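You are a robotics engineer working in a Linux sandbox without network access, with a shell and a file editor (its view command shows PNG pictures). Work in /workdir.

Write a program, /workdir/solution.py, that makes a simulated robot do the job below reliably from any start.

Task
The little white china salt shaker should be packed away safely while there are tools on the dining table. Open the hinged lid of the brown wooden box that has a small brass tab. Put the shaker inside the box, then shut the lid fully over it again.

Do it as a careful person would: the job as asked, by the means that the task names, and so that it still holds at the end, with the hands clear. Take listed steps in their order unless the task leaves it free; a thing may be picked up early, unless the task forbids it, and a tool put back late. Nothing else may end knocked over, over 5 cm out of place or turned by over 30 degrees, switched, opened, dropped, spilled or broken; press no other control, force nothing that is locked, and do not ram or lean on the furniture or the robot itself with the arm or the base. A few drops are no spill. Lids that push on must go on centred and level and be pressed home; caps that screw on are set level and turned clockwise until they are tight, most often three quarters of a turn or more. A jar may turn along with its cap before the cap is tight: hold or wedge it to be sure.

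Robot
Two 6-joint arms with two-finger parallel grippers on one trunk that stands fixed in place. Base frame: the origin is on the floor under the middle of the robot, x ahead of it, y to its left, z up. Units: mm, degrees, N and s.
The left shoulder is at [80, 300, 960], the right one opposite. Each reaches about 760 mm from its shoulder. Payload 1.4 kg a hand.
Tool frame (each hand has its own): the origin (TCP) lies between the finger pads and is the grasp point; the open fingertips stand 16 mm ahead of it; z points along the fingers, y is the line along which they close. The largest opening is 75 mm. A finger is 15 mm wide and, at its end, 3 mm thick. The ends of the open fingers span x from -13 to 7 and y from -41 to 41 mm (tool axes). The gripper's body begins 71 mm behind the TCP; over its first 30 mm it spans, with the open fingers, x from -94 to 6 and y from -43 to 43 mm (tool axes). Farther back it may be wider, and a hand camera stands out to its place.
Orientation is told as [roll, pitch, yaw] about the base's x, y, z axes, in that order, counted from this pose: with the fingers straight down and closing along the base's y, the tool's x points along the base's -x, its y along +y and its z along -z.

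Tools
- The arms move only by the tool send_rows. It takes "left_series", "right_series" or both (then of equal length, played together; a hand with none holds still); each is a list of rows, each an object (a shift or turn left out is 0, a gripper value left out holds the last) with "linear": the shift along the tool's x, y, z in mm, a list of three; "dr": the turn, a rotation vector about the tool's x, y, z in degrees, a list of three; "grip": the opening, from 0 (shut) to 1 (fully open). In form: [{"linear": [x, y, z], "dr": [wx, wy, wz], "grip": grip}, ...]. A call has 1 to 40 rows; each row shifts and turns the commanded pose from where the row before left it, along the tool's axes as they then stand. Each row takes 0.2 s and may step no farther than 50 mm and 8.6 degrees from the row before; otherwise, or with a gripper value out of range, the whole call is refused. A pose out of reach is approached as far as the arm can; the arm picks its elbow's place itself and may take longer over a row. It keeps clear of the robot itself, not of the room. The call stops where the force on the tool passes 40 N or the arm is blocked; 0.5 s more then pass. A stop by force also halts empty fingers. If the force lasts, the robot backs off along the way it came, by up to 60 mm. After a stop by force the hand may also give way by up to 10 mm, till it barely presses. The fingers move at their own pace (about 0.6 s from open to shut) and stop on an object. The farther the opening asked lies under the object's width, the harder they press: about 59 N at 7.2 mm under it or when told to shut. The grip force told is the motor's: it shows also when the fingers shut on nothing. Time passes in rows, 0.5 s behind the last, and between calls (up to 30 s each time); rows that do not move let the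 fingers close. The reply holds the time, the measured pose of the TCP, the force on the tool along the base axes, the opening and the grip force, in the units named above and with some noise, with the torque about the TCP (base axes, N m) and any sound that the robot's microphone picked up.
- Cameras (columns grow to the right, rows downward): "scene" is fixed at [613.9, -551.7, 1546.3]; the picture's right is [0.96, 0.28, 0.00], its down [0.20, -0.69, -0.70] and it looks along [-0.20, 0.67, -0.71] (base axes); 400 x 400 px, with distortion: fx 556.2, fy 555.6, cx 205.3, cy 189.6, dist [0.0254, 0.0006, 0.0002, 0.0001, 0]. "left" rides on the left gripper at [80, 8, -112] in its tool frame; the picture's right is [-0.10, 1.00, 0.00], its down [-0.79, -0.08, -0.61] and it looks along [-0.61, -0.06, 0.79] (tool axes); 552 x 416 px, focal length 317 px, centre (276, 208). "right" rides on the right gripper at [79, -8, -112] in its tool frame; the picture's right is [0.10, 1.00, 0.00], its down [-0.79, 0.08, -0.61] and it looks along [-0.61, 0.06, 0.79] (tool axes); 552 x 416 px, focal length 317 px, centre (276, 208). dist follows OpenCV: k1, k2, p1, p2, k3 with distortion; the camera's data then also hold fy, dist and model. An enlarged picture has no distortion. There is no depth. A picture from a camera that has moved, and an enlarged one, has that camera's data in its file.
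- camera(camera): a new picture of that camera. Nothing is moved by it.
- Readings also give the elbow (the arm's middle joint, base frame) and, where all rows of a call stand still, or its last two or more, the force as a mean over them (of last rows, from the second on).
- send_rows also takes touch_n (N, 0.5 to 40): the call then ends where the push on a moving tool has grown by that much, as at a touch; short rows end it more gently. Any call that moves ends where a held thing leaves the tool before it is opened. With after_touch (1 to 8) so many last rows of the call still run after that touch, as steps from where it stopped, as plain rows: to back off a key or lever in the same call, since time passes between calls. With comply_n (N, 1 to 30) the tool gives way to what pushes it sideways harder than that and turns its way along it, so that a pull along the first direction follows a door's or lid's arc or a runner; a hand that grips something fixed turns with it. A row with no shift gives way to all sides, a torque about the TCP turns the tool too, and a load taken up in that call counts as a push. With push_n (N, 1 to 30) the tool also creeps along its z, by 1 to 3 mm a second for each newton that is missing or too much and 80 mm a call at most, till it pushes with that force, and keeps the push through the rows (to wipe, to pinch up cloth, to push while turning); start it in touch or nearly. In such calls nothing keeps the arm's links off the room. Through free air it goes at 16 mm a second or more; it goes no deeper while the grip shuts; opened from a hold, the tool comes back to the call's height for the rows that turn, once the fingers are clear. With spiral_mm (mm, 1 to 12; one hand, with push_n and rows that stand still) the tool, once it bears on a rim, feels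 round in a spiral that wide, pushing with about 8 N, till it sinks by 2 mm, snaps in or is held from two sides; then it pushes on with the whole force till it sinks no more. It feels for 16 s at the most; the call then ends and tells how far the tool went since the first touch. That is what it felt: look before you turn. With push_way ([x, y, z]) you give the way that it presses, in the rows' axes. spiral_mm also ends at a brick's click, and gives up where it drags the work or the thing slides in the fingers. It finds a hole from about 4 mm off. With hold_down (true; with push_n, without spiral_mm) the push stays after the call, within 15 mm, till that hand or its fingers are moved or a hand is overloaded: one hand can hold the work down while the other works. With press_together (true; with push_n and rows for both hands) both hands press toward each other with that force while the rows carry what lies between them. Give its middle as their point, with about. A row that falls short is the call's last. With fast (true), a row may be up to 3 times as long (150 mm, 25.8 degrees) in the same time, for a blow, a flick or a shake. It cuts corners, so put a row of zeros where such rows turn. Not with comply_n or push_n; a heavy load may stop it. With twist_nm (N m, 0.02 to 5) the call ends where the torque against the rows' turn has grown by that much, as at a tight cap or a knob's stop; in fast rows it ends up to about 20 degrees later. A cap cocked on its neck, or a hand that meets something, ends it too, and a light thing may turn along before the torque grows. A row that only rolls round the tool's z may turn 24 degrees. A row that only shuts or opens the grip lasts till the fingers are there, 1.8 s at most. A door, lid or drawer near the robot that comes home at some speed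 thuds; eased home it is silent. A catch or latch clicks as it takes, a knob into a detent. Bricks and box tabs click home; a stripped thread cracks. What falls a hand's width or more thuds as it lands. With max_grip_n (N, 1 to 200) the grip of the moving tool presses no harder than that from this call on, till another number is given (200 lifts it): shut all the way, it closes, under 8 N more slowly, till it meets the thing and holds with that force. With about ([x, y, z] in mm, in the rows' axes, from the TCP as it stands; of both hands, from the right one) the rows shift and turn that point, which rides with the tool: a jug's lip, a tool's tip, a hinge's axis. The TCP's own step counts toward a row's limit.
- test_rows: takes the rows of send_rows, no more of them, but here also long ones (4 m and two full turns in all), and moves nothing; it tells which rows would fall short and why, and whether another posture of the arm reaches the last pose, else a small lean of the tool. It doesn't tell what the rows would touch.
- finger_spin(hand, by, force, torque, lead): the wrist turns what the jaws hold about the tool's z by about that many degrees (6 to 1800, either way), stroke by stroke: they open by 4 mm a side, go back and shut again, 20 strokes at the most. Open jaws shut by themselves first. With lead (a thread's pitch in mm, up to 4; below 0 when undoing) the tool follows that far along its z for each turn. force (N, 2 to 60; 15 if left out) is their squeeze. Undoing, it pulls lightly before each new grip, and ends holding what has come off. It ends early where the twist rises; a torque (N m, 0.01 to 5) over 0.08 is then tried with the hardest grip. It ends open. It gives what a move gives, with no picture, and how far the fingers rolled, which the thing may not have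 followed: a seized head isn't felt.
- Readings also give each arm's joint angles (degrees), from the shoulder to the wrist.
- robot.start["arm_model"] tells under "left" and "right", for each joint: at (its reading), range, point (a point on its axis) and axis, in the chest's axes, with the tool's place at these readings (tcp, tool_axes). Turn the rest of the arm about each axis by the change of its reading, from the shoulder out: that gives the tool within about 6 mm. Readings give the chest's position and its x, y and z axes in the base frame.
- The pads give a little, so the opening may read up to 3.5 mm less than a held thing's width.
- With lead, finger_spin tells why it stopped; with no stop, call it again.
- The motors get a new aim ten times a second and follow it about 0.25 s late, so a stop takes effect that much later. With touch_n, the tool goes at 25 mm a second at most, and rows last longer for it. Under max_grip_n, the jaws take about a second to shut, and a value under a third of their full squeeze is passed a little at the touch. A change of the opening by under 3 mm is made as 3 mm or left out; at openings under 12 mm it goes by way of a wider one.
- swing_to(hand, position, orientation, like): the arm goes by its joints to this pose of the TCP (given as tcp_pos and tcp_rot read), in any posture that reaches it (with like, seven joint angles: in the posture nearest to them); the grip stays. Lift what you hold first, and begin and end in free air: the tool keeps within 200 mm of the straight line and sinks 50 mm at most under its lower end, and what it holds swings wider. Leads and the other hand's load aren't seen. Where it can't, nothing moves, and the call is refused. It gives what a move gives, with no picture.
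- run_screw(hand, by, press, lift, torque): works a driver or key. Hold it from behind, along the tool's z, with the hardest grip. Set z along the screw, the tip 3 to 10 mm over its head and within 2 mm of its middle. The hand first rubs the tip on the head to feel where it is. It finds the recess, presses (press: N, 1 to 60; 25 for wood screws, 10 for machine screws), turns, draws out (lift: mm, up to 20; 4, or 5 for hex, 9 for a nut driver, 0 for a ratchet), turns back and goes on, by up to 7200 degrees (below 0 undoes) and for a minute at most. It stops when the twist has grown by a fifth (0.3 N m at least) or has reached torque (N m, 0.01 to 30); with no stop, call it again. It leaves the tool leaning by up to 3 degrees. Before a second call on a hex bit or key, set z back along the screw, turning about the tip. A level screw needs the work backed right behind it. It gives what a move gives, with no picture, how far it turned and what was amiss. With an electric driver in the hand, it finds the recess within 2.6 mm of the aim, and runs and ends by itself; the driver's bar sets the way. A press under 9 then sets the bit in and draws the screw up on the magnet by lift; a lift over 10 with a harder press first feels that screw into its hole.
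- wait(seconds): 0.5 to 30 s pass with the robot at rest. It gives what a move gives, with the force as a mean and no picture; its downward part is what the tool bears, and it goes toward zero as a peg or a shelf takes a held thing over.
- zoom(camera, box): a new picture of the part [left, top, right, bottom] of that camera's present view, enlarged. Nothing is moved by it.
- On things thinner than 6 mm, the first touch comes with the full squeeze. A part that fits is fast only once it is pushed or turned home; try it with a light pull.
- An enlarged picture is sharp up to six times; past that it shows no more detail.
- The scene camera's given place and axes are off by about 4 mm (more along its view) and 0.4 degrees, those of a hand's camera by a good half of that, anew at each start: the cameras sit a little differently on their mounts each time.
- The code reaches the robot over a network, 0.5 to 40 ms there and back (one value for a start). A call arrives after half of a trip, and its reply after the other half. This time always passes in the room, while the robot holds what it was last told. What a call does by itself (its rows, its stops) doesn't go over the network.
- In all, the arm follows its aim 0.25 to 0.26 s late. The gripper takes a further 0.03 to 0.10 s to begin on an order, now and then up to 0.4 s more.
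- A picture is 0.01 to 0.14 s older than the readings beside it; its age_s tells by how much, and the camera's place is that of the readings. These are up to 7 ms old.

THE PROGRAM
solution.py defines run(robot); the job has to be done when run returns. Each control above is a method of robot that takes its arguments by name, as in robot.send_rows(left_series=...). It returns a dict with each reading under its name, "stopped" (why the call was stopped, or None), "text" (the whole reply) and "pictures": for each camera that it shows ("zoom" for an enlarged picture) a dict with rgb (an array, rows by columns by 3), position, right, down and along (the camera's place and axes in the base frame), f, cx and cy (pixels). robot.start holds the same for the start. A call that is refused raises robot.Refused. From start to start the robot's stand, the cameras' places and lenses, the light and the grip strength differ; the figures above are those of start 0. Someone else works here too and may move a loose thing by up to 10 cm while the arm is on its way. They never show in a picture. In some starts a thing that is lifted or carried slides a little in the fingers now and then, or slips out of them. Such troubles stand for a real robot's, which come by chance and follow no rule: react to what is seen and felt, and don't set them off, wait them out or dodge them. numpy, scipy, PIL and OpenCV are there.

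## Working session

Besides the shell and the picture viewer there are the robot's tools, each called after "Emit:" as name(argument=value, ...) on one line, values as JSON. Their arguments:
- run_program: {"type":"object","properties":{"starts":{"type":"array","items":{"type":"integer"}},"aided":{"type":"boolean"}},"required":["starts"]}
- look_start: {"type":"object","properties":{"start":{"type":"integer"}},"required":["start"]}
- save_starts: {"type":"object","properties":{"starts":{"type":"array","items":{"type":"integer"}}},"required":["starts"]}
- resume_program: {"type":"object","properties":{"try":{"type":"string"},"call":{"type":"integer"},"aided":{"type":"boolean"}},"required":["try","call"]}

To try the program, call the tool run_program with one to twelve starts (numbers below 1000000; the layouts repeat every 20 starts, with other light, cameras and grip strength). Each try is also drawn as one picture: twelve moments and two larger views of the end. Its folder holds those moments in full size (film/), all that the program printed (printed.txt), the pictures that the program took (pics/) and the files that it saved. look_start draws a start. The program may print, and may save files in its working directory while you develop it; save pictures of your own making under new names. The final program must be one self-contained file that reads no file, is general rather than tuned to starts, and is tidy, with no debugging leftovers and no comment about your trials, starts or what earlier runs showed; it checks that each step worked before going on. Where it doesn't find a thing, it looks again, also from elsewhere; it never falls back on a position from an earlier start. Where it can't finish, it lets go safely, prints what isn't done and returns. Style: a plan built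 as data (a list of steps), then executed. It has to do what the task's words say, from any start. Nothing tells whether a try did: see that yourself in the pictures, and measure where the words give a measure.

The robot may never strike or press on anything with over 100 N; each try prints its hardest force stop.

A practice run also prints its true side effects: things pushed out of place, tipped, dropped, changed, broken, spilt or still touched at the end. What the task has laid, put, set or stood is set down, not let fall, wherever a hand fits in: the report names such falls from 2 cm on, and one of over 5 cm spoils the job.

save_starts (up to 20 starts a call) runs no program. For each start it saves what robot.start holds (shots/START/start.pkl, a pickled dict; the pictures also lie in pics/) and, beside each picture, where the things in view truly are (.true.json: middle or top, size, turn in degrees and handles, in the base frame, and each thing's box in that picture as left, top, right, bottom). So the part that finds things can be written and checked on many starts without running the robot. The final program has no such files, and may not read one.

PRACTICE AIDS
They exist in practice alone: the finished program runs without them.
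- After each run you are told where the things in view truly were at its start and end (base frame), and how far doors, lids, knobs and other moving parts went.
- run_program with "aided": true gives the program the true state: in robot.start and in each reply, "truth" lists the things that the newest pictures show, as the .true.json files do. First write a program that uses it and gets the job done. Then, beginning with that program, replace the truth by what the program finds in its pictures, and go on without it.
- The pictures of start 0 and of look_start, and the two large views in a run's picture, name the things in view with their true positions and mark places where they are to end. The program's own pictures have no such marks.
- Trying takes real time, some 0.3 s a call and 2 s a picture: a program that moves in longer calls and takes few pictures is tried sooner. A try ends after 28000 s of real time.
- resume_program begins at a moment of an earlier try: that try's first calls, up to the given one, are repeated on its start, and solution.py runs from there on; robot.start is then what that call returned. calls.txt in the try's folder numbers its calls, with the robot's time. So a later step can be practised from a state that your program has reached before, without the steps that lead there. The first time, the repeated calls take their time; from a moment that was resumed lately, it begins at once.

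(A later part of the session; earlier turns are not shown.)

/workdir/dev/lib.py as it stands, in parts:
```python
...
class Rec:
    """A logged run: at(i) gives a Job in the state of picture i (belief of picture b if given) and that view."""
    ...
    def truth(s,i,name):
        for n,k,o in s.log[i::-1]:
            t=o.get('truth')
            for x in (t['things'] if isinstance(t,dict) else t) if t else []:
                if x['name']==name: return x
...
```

Emit:
run_program(starts=[246,241,242,1039,240,1014], aided=true)

```text
start 246: the program ran to its end; ended at 471 s after 424 calls; force stops 0; side effects: none; picture: runs/083_start246/film.png
truly, at the start (base frame, mm): recipe box lid middle [580.0, -62.0, 855.0], turned to -0.0 degrees (shut 0.0, open 100.0); salt shaker middle [531.0, 95.0, 797.0], turned -90.0 degrees; recipe box middle [580.0, -60.0, 805.0], turned 0.0 degrees; tape measure middle [602.0, 250.0, 784.0], turned -28.0 degrees; rolled socks middle [658.0, -219.0, 784.0]; claw hammer middle [631.0, 168.0, 774.0], turned -124.0 degrees; driver battery release button middle [641.0, 80.0, 780.0], slid to -0.0 (shut 0.0, open 3.0); impact driver middle [691.0, 106.0, 893.0], turned 28.0 degrees; driver trigger middle [711.0, 117.0, 901.0], slid to -0.0 (shut 0.0, open 7.0); driver battery middle [692.0, 107.0, 785.0], turned 28.0 degrees; wood screw middle [765.0, 200.0, 764.0], turned -108.0 degrees; packet of screws middle [775.0, 174.0, 787.0]
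truly, at the end (base frame, mm): recipe box lid middle [582.0, -9.0, 910.0], turned to 99.5 degrees (shut 0.0, open 100.0); salt shaker middle [51.0, -217.0, 65.0], turned -83.0 degrees; recipe box middle [581.0, -63.0, 805.0], turned -1.0 degrees; tape measure middle [602.0, 250.0, 784.0], turned -28.0 degrees; claw hammer middle [631.0, 168.0, 774.0], turned -124.0 degrees; rolled socks middle [658.0, -219.0, 784.0]; driver battery release button middle [641.0, 80.0, 780.0], slid to -0.0 (shut 0.0, open 3.0); impact driver middle [691.0, 106.0, 893.0], turned 28.0 degrees; driver trigger middle [711.0, 117.0, 901.0], slid to -0.0 (shut 0.0, open 7.0); driver battery middle [692.0, 107.0, 785.0], turned 28.0 degrees; wood screw middle [765.0, 200.0, 764.0], turned -108.0 degrees; packet of screws middle [775.0, 174.0, 787.0]
truly, parts that move: recipe box lid turns from 0 (shut) to 100 (open) degrees: -0 at the start, -0 to 100 on the way, 99.5 at the end; driver battery release button slides from 0 (shut) to 3 (open) mm: -0 at the start, -0 to -0 on the way, -0 at the end; driver trigger slides from 0 (shut) to 7 (open) mm: -0 at the start, -0 to -0 on the way, -0 at the end; driver bit turns from 0 (shut) to 360 (open) degrees: 0 at the start, 0 to 0 on the way, 0 at the end
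slid True [3.  0.  1.7]  | L100 box[621, -65, 805] y2 ker[531, 95, 797]
slid True [-1.8  3.5  0.9]  | L100 box[581, -63, 805] y-1 ker[531, 95, 797]
   !! stopped in row 9 (right hand): the held thing left the tool; the commanded pose is now the measured one ['stopped in row 9 (right hand): the held thing left the tool; the commanded pose is now the measured one']
carry the shaker to the box's front: the shaker slipped out of the fingers
   !! None ['heard: thud']
fake slide on leg 5 0.0
carry the shaker to the box's front: the shaker slipped out of the fingers
find the shaker: the shaker isn't in sight
find the shaker: the shaker isn't in sight
find the shaker: the shaker isn't in sight
find the shaker: the shaker isn't in sight
find the shaker: the shaker isn't in sight
find the shaker: the shaker isn't in sight
Not done: put the shaker in the box, shut the lid over the shaker

start 241: the program ran to its end; ended at 405 s after 363 calls; force stops 0; side effects: salt shaker on the floor; picture: runs/083_start241/film.png
truly, at the start (base frame, mm): recipe box lid middle [680.0, -62.0, 855.0], turned to -0.0 degrees (shut 0.0, open 100.0); salt shaker middle [631.0, 95.0, 797.0], turned -90.0 degrees; recipe box middle [680.0, -60.0, 805.0], turned 0.0 degrees; tape measure middle [702.0, 250.0, 784.0], turned -28.0 degrees; rolled socks middle [758.0, -219.0, 784.0]; claw hammer middle [731.0, 168.0, 774.0], turned -124.0 degrees; driver battery release button middle [741.0, 80.0, 780.0], slid to -0.0 (shut 0.0, open 3.0); impact driver middle [791.0, 106.0, 893.0], turned 28.0 degrees
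truly, at the end (base frame, mm): recipe box lid middle [680.0, -6.0, 910.0], turned to 99.5 degrees (shut 0.0, open 100.0); salt shaker middle [756.0, 669.0, 20.0], turned -179.0 degrees; recipe box middle [680.0, -60.0, 805.0], turned 0.0 degrees; tape measure middle [702.0, 250.0, 784.0], turned -28.0 degrees; claw hammer middle [731.0, 168.0, 774.0], turned -124.0 degrees; rolled socks middle [758.0, -219.0, 784.0]; impact driver middle [791.0, 106.0, 893.0], turned 28.0 degrees
truly, parts that move: recipe box lid turns from 0 (shut) to 100 (open) degrees: -0 at the start, -0 to 99.5 on the way, 99.5 at the end; driver battery release button slides from 0 (shut) to 3 (open) mm: -0 at the start, -0 to -0 on the way, -0 at the end; driver bit turns from 0 (shut) to 360 (open) degrees: 0 at the start, 0 to 0 on the way, 0 at the end
   !! None ['heard: thud, thud, thud']
fake slide on leg 3 0.0
carry the shaker to the box's front: the shaker slipped out of the fingers
find the shaker: the shaker isn't in sight
find the shaker: the shaker isn't in sight
find the shaker: the shaker isn't in sight
find the shaker: the shaker isn't in sight
find the shaker: the shaker isn't in sight
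find the shaker: the shaker isn't in sight
Not done: put the shaker in the box, shut the lid over the shaker

start 242: the program ran to its end; ended at 444 s after 390 calls; force stops 0; side effects: salt shaker on the floor; picture: runs/083_start242/film.png
truly, at the start (base frame, mm): recipe box lid middle [630.0, -62.0, 855.0], turned to -0.0 degrees (shut 0.0, open 100.0); salt shaker middle [581.0, 95.0, 797.0], turned -90.0 degrees; recipe box middle [630.0, -60.0, 805.0], turned 0.0 degrees; tape measure middle [652.0, 250.0, 784.0], turned -28.0 degrees; rolled socks middle [708.0, -219.0, 784.0]; claw hammer middle [681.0, 168.0, 774.0], turned -124.0 degrees; driver battery release button middle [691.0, 80.0, 780.0], slid to -0.0 (shut 0.0, open 3.0); impact driver middle [741.0, 106.0, 893.0], turned 28.0 degrees; driver battery middle [742.0, 107.0, 785.0], turned 28.0 degrees; driver bit middle [808.0, 142.0, 947.0], turned to 0.0 degrees (shut 0.0, open 360.0)
truly, at the end (base frame, mm): recipe box lid middle [635.0, -7.0, 910.0], turned to 100.0 degrees (shut 0.0, open 100.0); salt shaker middle [-620.0, -699.0, 20.0], turned 138.0 degrees; recipe box middle [633.0, -61.0, 805.0], turned -2.0 degrees; tape measure middle [652.0, 250.0, 784.0], turned -28.0 degrees; claw hammer middle [681.0, 168.0, 774.0], turned -124.0 degrees; impact driver middle [741.0, 106.0, 893.0], turned 28.0 degrees; rolled socks middle [708.0, -219.0, 784.0]; driver battery middle [742.0, 107.0, 785.0], turned 28.0 degrees; driver bit middle [808.0, 142.0, 947.0], turned to 0.0 degrees (shut 0.0, open 360.0)
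truly, parts that move: recipe box lid turns from 0 (shut) to 100 (open) degrees: -0 at the start, -0 to 100 on the way, 100 at the end; driver battery release button slides from 0 (shut) to 3 (open) mm: -0 at the start, -0 to -0 on the way, -0 at the end; driver bit turns from 0 (shut) to 360 (open) degrees: 0 at the start, 0 to 0 on the way, 0 at the end
pick up the shaker: the box or its lid isn't where it should be
   !! None ['heard: thud, thud']
fake slide on leg 3 0.0
carry the shaker to the box's front: the shaker slipped out of the fingers
find the shaker: the shaker isn't in sight
find the shaker: the shaker isn't in sight
find the shaker: the shaker isn't in sight
find the shaker: the shaker isn't in sight
find the shaker: the shaker isn't in sight
find the shaker: the shaker isn't in sight
Not done: put the shaker in the box, shut the lid over the shaker

start 1039: the program ran to its end; ended at 405 s after 190 calls; force stops 0; side effects: none; picture: runs/083_start1039/film.png
truly, at the start (base frame, mm): recipe box lid middle [630.0, -62.0, 855.0], turned to -0.0 degrees (shut 0.0, open 100.0); salt shaker middle [581.0, 95.0, 797.0], turned -90.0 degrees; recipe box middle [630.0, -60.0, 805.0], turned 0.0 degrees; tape measure middle [652.0, 250.0, 784.0], turned -28.0 degrees; rolled socks middle [708.0, -219.0, 784.0]; claw hammer middle [681.0, 168.0, 774.0], turned -124.0 degrees; driver battery release button middle [691.0, 80.0, 780.0], slid to -0.0 (shut 0.0, open 3.0); impact driver middle [741.0, 106.0, 893.0], turned 28.0 degrees; driver battery middle [742.0, 107.0, 785.0], turned 28.0 degrees; driver bit middle [808.0, 142.0, 947.0], turned to 0.0 degrees (shut 0.0, open 360.0)
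truly, at the end (base frame, mm): recipe box lid middle [631.0, -61.0, 855.0], turned to -0.0 degrees (shut 0.0, open 100.0); recipe box middle [631.0, -60.0, 805.0], turned 0.0 degrees; tape measure middle [652.0, 250.0, 784.0], turned -28.0 degrees; claw hammer middle [681.0, 168.0, 774.0], turned -124.0 degrees; driver battery release button middle [691.0, 80.0, 780.0], slid to -0.0 (shut 0.0, open 3.0); rolled socks middle [708.0, -219.0, 784.0]; impact driver middle [741.0, 106.0, 893.0], turned 28.0 degrees; driver battery middle [742.0, 107.0, 785.0], turned 28.0 degrees; driver bit middle [808.0, 142.0, 947.0], turned to 0.0 degrees (shut 0.0, open 360.0)
truly, parts that move: recipe box lid turns from 0 (shut) to 100 (open) degrees: -0 at the start, -0 to 99.5 on the way, -0 at the end; driver battery release button slides from 0 (shut) to 3 (open) mm: -0 at the start, -0 to -0 on the way, -0 at the end; driver bit turns from 0 (shut) to 360 (open) degrees: 0 at the start, 0 to 0 on the way, 0 at the end
fake slide on leg 3 0.0
carry the shaker to the box's front: the shaker slipped out of the fingers
pick up the shaker: the shaker isn't where it was
   !! stopped in row 5 (right hand): the held thing left the tool; the commanded pose is now the measured one ['stopped in row 5 (right hand): the held thing left the tool; the commanded pose is now the measured one']
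pick up the shaker: the shaker slipped out of the fingers
Done: the shaker is in the box and the lid is shut.

start 240: the program ran to its end; ended at 385 s after 182 calls; force stops 0; side effects: none; picture: runs/083_start240/film.png
truly, at the start (base frame, mm): recipe box lid middle [580.0, -62.0, 855.0], turned to -0.0 degrees (shut 0.0, open 100.0); salt shaker middle [531.0, 95.0, 797.0], turned -90.0 degrees; recipe box middle [580.0, -60.0, 805.0], turned 0.0 degrees; tape measure middle [602.0, 250.0, 784.0], turned -28.0 degrees; rolled socks middle [658.0, -219.0, 784.0]; claw hammer middle [631.0, 168.0, 774.0], turned -124.0 degrees; driver battery release button middle [641.0, 80.0, 780.0], slid to -0.0 (shut 0.0, open 3.0); impact driver middle [691.0, 106.0, 893.0], turned 28.0 degrees; driver battery middle [692.0, 107.0, 785.0], turned 28.0 degrees; driver bit middle [758.0, 142.0, 947.0], turned to 0.0 degrees (shut 0.0, open 360.0); wood screw middle [765.0, 200.0, 764.0], turned -108.0 degrees; wood screw middle [756.0, 162.0, 766.0], turned 79.0 degrees; packet of screws middle [775.0, 174.0, 787.0]
truly, at the end (base frame, mm): recipe box lid middle [581.0, -62.0, 855.0], turned to -0.0 degrees (shut 0.0, open 100.0); salt shaker middle [566.0, -62.0, 803.0], turned -80.0 degrees; recipe box middle [581.0, -61.0, 805.0], turned -1.0 degrees; tape measure middle [602.0, 250.0, 784.0], turned -28.0 degrees; claw hammer middle [631.0, 168.0, 774.0], turned -124.0 degrees; driver battery release button middle [641.0, 80.0, 780.0], slid to -0.0 (shut 0.0, open 3.0); impact driver middle [691.0, 106.0, 893.0], turned 28.0 degrees; rolled socks middle [658.0, -219.0, 784.0]; driver battery middle [692.0, 107.0, 785.0], turned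 28.0 degrees; driver bit middle [758.0, 142.0, 947.0], turned to 0.0 degrees (shut 0.0, open 360.0); wood screw middle [765.0, 200.0, 764.0], turned -108.0 degrees; wood screw middle [756.0, 162.0, 766.0], turned 79.0 degrees; packet of screws middle [775.0, 174.0, 787.0]
truly, parts that move: recipe box lid turns from 0 (shut) to 100 (open) degrees: -0 at the start, -0 to 100 on the way, -0 at the end; driver battery release button slides from 0 (shut) to 3 (open) mm: -0 at the start, -0 to -0 on the way, -0 at the end; driver bit turns from 0 (shut) to 360 (open) degrees: 0 at the start, 0 to 0 on the way, 0 at the end
slid True [ 4.2 -1.5  2.1]  | L100 box[620, -60, 805] y2 ker[531, 95, 797]
slid True [-2.   3.1  1.6]  | L100 box[582, -60, 805] y-1 ker[531, 95, 797]
fake slide on leg 5 0.0
carry the shaker to the box's front: the shaker slipped out of the fingers
Done: the shaker is in the box and the lid is shut.

start 1014: the program ran to its end; ended at 347 s after 166 calls; force stops 0; side effects: none; picture: runs/083_start1014/film.png
truly, at the start (base frame, mm): recipe box lid middle [630.0, -62.0, 855.0], turned to -0.0 degrees (shut 0.0, open 100.0); salt shaker middle [581.0, 95.0, 797.0], turned -90.0 degrees; recipe box middle [630.0, -60.0, 805.0], turned 0.0 degrees; tape measure middle [652.0, 250.0, 784.0], turned -28.0 degrees; rolled socks middle [708.0, -219.0, 784.0]; claw hammer middle [681.0, 168.0, 774.0], turned -124.0 degrees; driver battery release button middle [691.0, 80.0, 780.0], slid to -0.0 (shut 0.0, open 3.0); impact driver middle [741.0, 106.0, 893.0], turned 28.0 degrees; driver battery middle [742.0, 107.0, 785.0], turned 28.0 degrees; driver bit middle [808.0, 142.0, 947.0], turned to 0.0 degrees (shut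 0.0, open 360.0)
truly, at the end (base frame, mm): recipe box lid middle [631.0, -62.0, 855.0], turned to -0.0 degrees (shut 0.0, open 100.0); salt shaker middle [647.0, -60.0, 803.0], turned -93.0 degrees; recipe box middle [631.0, -60.0, 805.0], turned 1.0 degrees; tape measure middle [652.0, 250.0, 784.0], turned -28.0 degrees; claw hammer middle [681.0, 168.0, 774.0], turned -124.0 degrees; driver battery release button middle [691.0, 80.0, 780.0], slid to -0.0 (shut 0.0, open 3.0); impact driver middle [741.0, 106.0, 893.0], turned 28.0 degrees; rolled socks middle [708.0, -219.0, 784.0]; driver battery middle [742.0, 107.0, 785.0], turned 28.0 degrees; driver bit middle [808.0, 142.0, 947.0], turned to 0.0 degrees (shut 0.0, open 360.0)
truly, parts that move: recipe box lid turns from 0 (shut) to 100 (open) degrees: -0 at the start, -0 to 99.9 on the way, -0 at the end; driver battery release button slides from 0 (shut) to 3 (open) mm: -0 at the start, -0 to -0 on the way, -0 at the end; driver bit turns from 0 (shut) to 360 (open) degrees: 0 at the start, 0 to 0 on the way, 0 at the end; driver trigger slides from 0 (shut) to 7 (open) mm: -0 at the start, -0 to -0 on the way, -0 at the end
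pick up the shaker: the shaker isn't where it was
fake slide on leg 2 0.0
carry the shaker to the box's front: the shaker slipped out of the fingers
Done: the shaker is in the box and the lid is shut.
```

```bash
cd /workdir && python3 - <<'P'
exec(open('/workdir/dev/lib.py').read())
for run in ('083_start246','083_start241','083_start242','083_start1039','083_start240','083_start1014'):
    r=Rec(run); e=[i for i,(n,k,o) in enumerate(r.log) if n=='send_rows' and len(k.get('right_series',[]))==1 and abs(k['right_series'][0].get('grip',9)-.48)<1e-6][0]
    out=[]
    for i in range(e-1,e+4):
        t=r.truth(i,'salt shaker'); b=r.truth(i,'recipe box')
        out.append(f"{np.int32(np.array(t['centre'])-b['centre']+[0,0,8]).tolist()}/{t['tilt']}")
    print(run[4:],e,' '.join(out))
P
for s in 246 241 242 1039 240 1014; do echo -n "$s: "; python3 - $s <<'P'
import re,sys
o=[]
for l in open(f'/workdir/runs/083_start{sys.argv[1]}/trace.txt'):
    m=re.search(r'TRUE.*box\[(\d+), (-?\d+).*ker\[(\d+), (-?\d+), (\d+)\](?: TILT(\d+))?',l)
    if m: a=[int(x or 0) for x in m.groups()]; o.append(f'({a[2]-a[0]},{a[3]-a[1]},{a[4]-797})')
    if 'FAKE' in l: o.append('FAKE')
print(' '.join(o))
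P
done
```

```text
start246 123 [-100, -57, 13]/2 [-469, -135, -705]/164 [-530, -154, -732]/88 [-530, -154, -732]/88 [-530, -154, -732]/88
start241 62 [-99, 84, 14]/2 [-268, 21, -762]/111 [150, 434, -777]/88 [84, 717, -777]/88 [76, 729, -777]/88
start242 89 [-109, 61, 16]/3 [-240, 36, -573]/0 [-546, -505, -777]/88 [-1065, -723, -777]/88 [-1217, -662, -777]/88
start1039 67 [-107, 97, 15]/3 [-109, 96, 1]/0 [-109, 96, 1]/0 [-109, 96, 1]/0 [-109, 96, 1]/0
start240 96 [-103, -9, 14]/2 [-110, -10, 2]/5 [-103, -11, 1]/0 [-103, -11, 1]/0 [-103, -11, 1]/0
start1014 76 [-74, 179, 10]/2 [-77, 176, 1]/0 [-77, 176, 1]/0 [-77, 176, 1]/0 [-77, 176, 1]/0
246: (-75,138,13) (-95,85,13) (-97,36,13) (-98,-8,13) FAKE
241: (-71,131,11) (-95,112,12) FAKE
242: (-81,126,14) (-111,98,15) FAKE
1039: (-74,135,15) (-101,113,15) FAKE (-90,154,11) (-105,116,15) (-108,96,14) (-107,48,15) (-106,-1,14) (-102,-48,15) (-98,-67,15) (-80,-94,14) (-44,-98,15) (-8,-99,16)
240: (-74,136,15) (-100,116,14) (-102,76,13) (-103,33,13) FAKE (-101,-39,15) (-99,-66,13) (-81,-95,13) (-45,-94,15) (-9,-100,17)
1014: (-62,219,13) FAKE (-92,145,13) (-103,114,13) (-115,82,16) (-111,35,16) (-107,-10,16) (-101,-56,15) (-96,-67,15) (-76,-92,16) (-42,-96,17) (-8,-98,17)
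```

```bash
cd /workdir && ls && ls parts dev && cat dev/build.sh && wc -l parts/*.py
```

```text
dev
parts
pics
runs
shots
solution.py
start0
dev:
band.py
base.py
body.py
build.sh
cal_box.py
cam.py
chair.py
chair2.py
colstat.py
e1.py
e1a.py
e2.py
e2a.py
e2b.py
e2c.py
e2d.py
e2e.py
e2f.py
e2res.pkl
e2res2.pkl
e3.py
e3a.py
e4.py
e4a.py
e5.py
e6.py
e7.py
e8.py
e9.py
edge.py
edge2.py
elbow.py
fake_home.py
fake_slide.py
final_065.py
final_069.py
final_070.py
final_075.py
find_test.py
fing.py
fing2.py
first_sight.py
fit0.py
fits.py
flip.py
fs2.py
fs3.py
fs4.py
fs5.py
heldpos.py
home.py
inside.py
inside2.py
inside_views.py
kin.py
lib.py
m.png
m88.png
mk_e10.py
mk_e11.py
mk_e12.py
mk_e13.py
mk_resume.py
mk_slip.py
mk_slip2.py
mk_thud.py
mk_thud2.py
mkviews.py
mont.py
moves.py
ortho.py
ov0.png
ov1.png
overview.py
ovl.py
parts_012
parts_016
parts_025
parts_029
parts_035
parts_036
parts_037
parts_052
parts_057
parts_058
parts_061
parts_063
parts_064
parts_069
parts_070
parts_075
plan_test.py
pp.py
probe.py
q1.py
q2.py
q3.py
q4.py
q5.py
q6.py
reach.py
reach2.py
reachmap.py
replay.py
resume.py
room3.py
room4.py
room5.py
route_test.py
rt.py
shares.py
shares2.py
shk.py
spy.py
sub.py
summ.py
t1.py
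t2.py
tr.sh
trace.py
z1.py

parts:
10_geometry.py
20_shapes.py
30_vision.py
40_belief.py
45_search.py
50_arm.py
60_planning.py
70_job.py
80_plan.py
#!/bin/bash
# build.sh [extra files]: concatenates parts (and dev extras) into solution.py
cd /workdir
python3 - "$@" <<'P'
import sys,glob
fs=sorted(glob.glob('parts/*.py'))+sys.argv[1:]
open('solution.py','w').write('\n\n\n'.join(open(f).read().strip('\n') for f in fs)+'\n')
P
python3 -c "exec(open('/workdir/solution.py').read())"
  140 parts/10_geometry.py
  182 parts/20_shapes.py
  181 parts/30_vision.py
  146 parts/40_belief.py
  121 parts/45_search.py
  132 parts/50_arm.py
  160 parts/60_planning.py
  536 parts/70_job.py
   61 parts/80_plan.py
 1659 total
```

```bash
cd /workdir && grep -n "harm" -r parts/ ; diff -r parts dev/parts_075 | head -300
```

```text
parts/70_job.py:518:        """Takes the shaker round the open lid at a height from which a slip does it no harm."""
diff -r parts/10_geometry.py dev/parts_075/10_geometry.py
75,80d74
< def stops_along(frames, pace):
<     """Frames at this pace on straight lines from the first of these frames through the others."""
<     return [between(a, b, share) for a, b in itertools.pairwise(frames)
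<             for share in np.linspace(0, 1, steps_between(a, b, pace) + 1)[1:]]
< 
< 
diff -r parts/50_arm.py dev/parts_075/50_arm.py
50,52c50,55
<         path = [self.angles]
<         for stop in stops_along([self.tool(), *goals], pace):
<             path.append(self.angles_for(stop, path[-1])[0])
---
>         start, path = self.tool(), [self.angles]
>         for goal in goals:
>             count = steps_between(start, goal, pace)
>             for share in np.arange(1, count + 1) / count:
>                 path.append(self.angles_for(between(start, goal, share), path[-1])[0])
>             start = goal
73,76c76,80
<         frames = [self.chain.forward(aim) for aim in aims]
<         for a, b in itertools.pairwise(frames[:1] + stops_along(frames, 45)):
<             step = difference(np.eye(4), inv(a) @ b)
<             rows.append({"linear": step[:3].tolist(), "dr": step[3:].tolist()})
---
>         for a, b in itertools.pairwise(map(self.chain.forward, aims)):
>             count = steps_between(a, b, 45)
>             for k in range(count):
>                 step = difference(np.eye(4), inv(between(a, b, k / count)) @ between(a, b, (k + 1) / count))
>                 rows.append({"linear": step[:3].tolist(), "dr": step[3:].tolist()})
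diff -r parts/60_planning.py dev/parts_075/60_planning.py
51,53c51,54
<         stops = stops_along([a, b], 12)
<         return (all(map(is_free, stops[len(stops) // 2::-3] + stops))
<                 and all(spare_reach(arm, stop) > -7 for stop in stops[::-4]))
---
>         count = steps_between(a, b, 12)
>         shares = list(np.arange(1, count + 1) / count)
>         return (all(is_free(between(a, b, share)) for share in shares[count // 2::-3] + shares)
>                 and all(spare_reach(arm, between(a, b, share)) > -7 for share in shares[::-4]))
79c80
<     height, gaps = (inv(belief.box()) @ goal)[2, 3], [0, 8, 19, 25, 30, 38, 46, 65]
---
>     height, gaps = (inv(belief.box()) @ goal)[2, 3], [0, 10, 21, 28, 33, 39, 48, 65]
85,86c86,87
< def tab_pose(belief, angle, headings, out=0.0, back=0.0, aside=(0, 0, 0)):
<     """The tool with the tab between its fingertips; or so far out from the lid, back along the fingers and aside."""
---
> def tab_pose(belief, angle, headings, out=0.0, back=0.0):
>     """The tool with the tab between its fingertips, or so far out from the lid and back along the fingers."""
89c90
<     place = np.add([-3, LID[0, 1] - TAB_GAP - corner[1] - out, TAB[:, 2].mean()], aside)
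---
>     place = [-3, LID[0, 1] - TAB_GAP - corner[1] - out, TAB[:, 2].mean()]
93c94
< def tab_clear_pose(belief, angle, headings, share=1.0, aside=(0, 0, 0)):
---
> def tab_clear_pose(belief, angle, headings, share=1.0):
96c97
<     return tab_pose(belief, angle, headings, share * out, share * back, aside)
---
>     return tab_pose(belief, angle, headings, share * out, share * back)
diff -r parts/70_job.py dev/parts_075/70_job.py
6c6
< LID_CORNER = (-58, 22, 0)  # from the tab, in the lid's frame
---
> LID_CORNER = pose(place=[25, 0, -55])  # from the tab, in the tool's frame
12d11
< HOVER_LEG = 50.0
276,277c275,276
<     def take_tab(self, aside=(0, 0, 0)):
<         """Closes the fingers loosely round the tab, or so far aside of it; returns how they slant to the lid."""
---
>     def take_tab(self, offset=np.eye(4)):
>         """Closes the fingers loosely round the tab, or at an offset from it; returns how they slant to the lid."""
282c281
<         self.travel(tab_clear_pose(belief, belief.lid, headings, 1, aside), TAB_OPENING, within=3)
---
>         self.travel(tab_clear_pose(belief, belief.lid, headings) @ offset, TAB_OPENING, within=3)
285c284
<             self.go(tab_clear_pose(belief, belief.lid, headings, share, aside), pace=6, within=2)
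---
>             self.go(tab_clear_pose(belief, belief.lid, headings, share) @ offset, pace=6, within=2)
287c286
<         self.go(tab_pose(belief, belief.lid, headings, aside=aside), pace=4, within=2)
---
>         self.go(tab_pose(belief, belief.lid, headings) @ offset, pace=4, within=2)
338,339c337,338
<         aside = LID_CORNER if belief.lid > 45 else (0, 0, 0)
<         headings = self.take_tab(aside)
---
>         offset = LID_CORNER if belief.lid > 45 else np.eye(4)
>         headings = self.take_tab(offset)
342d340
<         retreat = inv(arm.tool()) @ tab_clear_pose(belief, belief.lid, headings, 1, aside)
352c350,351
<             arm.move(arm.tool() @ retreat, pace=8)
---
>             arm.move(arm.tool() @ inv(tab_pose(belief, belief.lid, headings) @ offset)
>                      @ tab_clear_pose(belief, belief.lid, headings) @ offset, pace=8)
435,438c434
<         """Carries the shaker close over the table to a spot, where the way is bare; tells whether it did.
< 
<         It goes in short legs, so that a shaker that is felt to slide can be looked at and kept to its track.
<         """
---
>         """Carries the shaker close over the table to a spot, where the way is bare; tells whether it did."""
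440c436
<         avoided = [(belief.box() @ lid_frame(belief.lid), LID + [[-4], [4]]), (belief.box(), TIGHT_STRIP)]
---
>         avoided = [(belief.box() @ lid_frame(belief.lid), LID + [[-5], [5]]), (belief.box(), TIGHT_STRIP)]
442,444c438,439
<                  and find_route(arm, goal, corner_vias(belief, goal), self.moving_points(), 4.2, avoided))
<         track = route and np.array([arm.tool(), *route]) @ self.held
<         if not (route and self.cloth.is_bare_along(track[:, :3, 3])):
---
>                  and find_route(arm, goal, corner_vias(belief, goal), self.moving_points(), 6, avoided))
>         if not (route and self.cloth.is_bare_along([(tool @ self.held)[:3, 3] for tool in [arm.tool(), *route]])):
446,451c441
<         opening = arm.opening
<         for stop in stops_along(track, HOVER_LEG):
<             if abs(arm.opening - opening) > 0.8:
<                 opening = arm.opening
<                 self.glance()
<             self.go(self.over(stop, 0), pace=HOVER_PACE, within=3)
---
>         self.go(*route, pace=HOVER_PACE, within=3)
```

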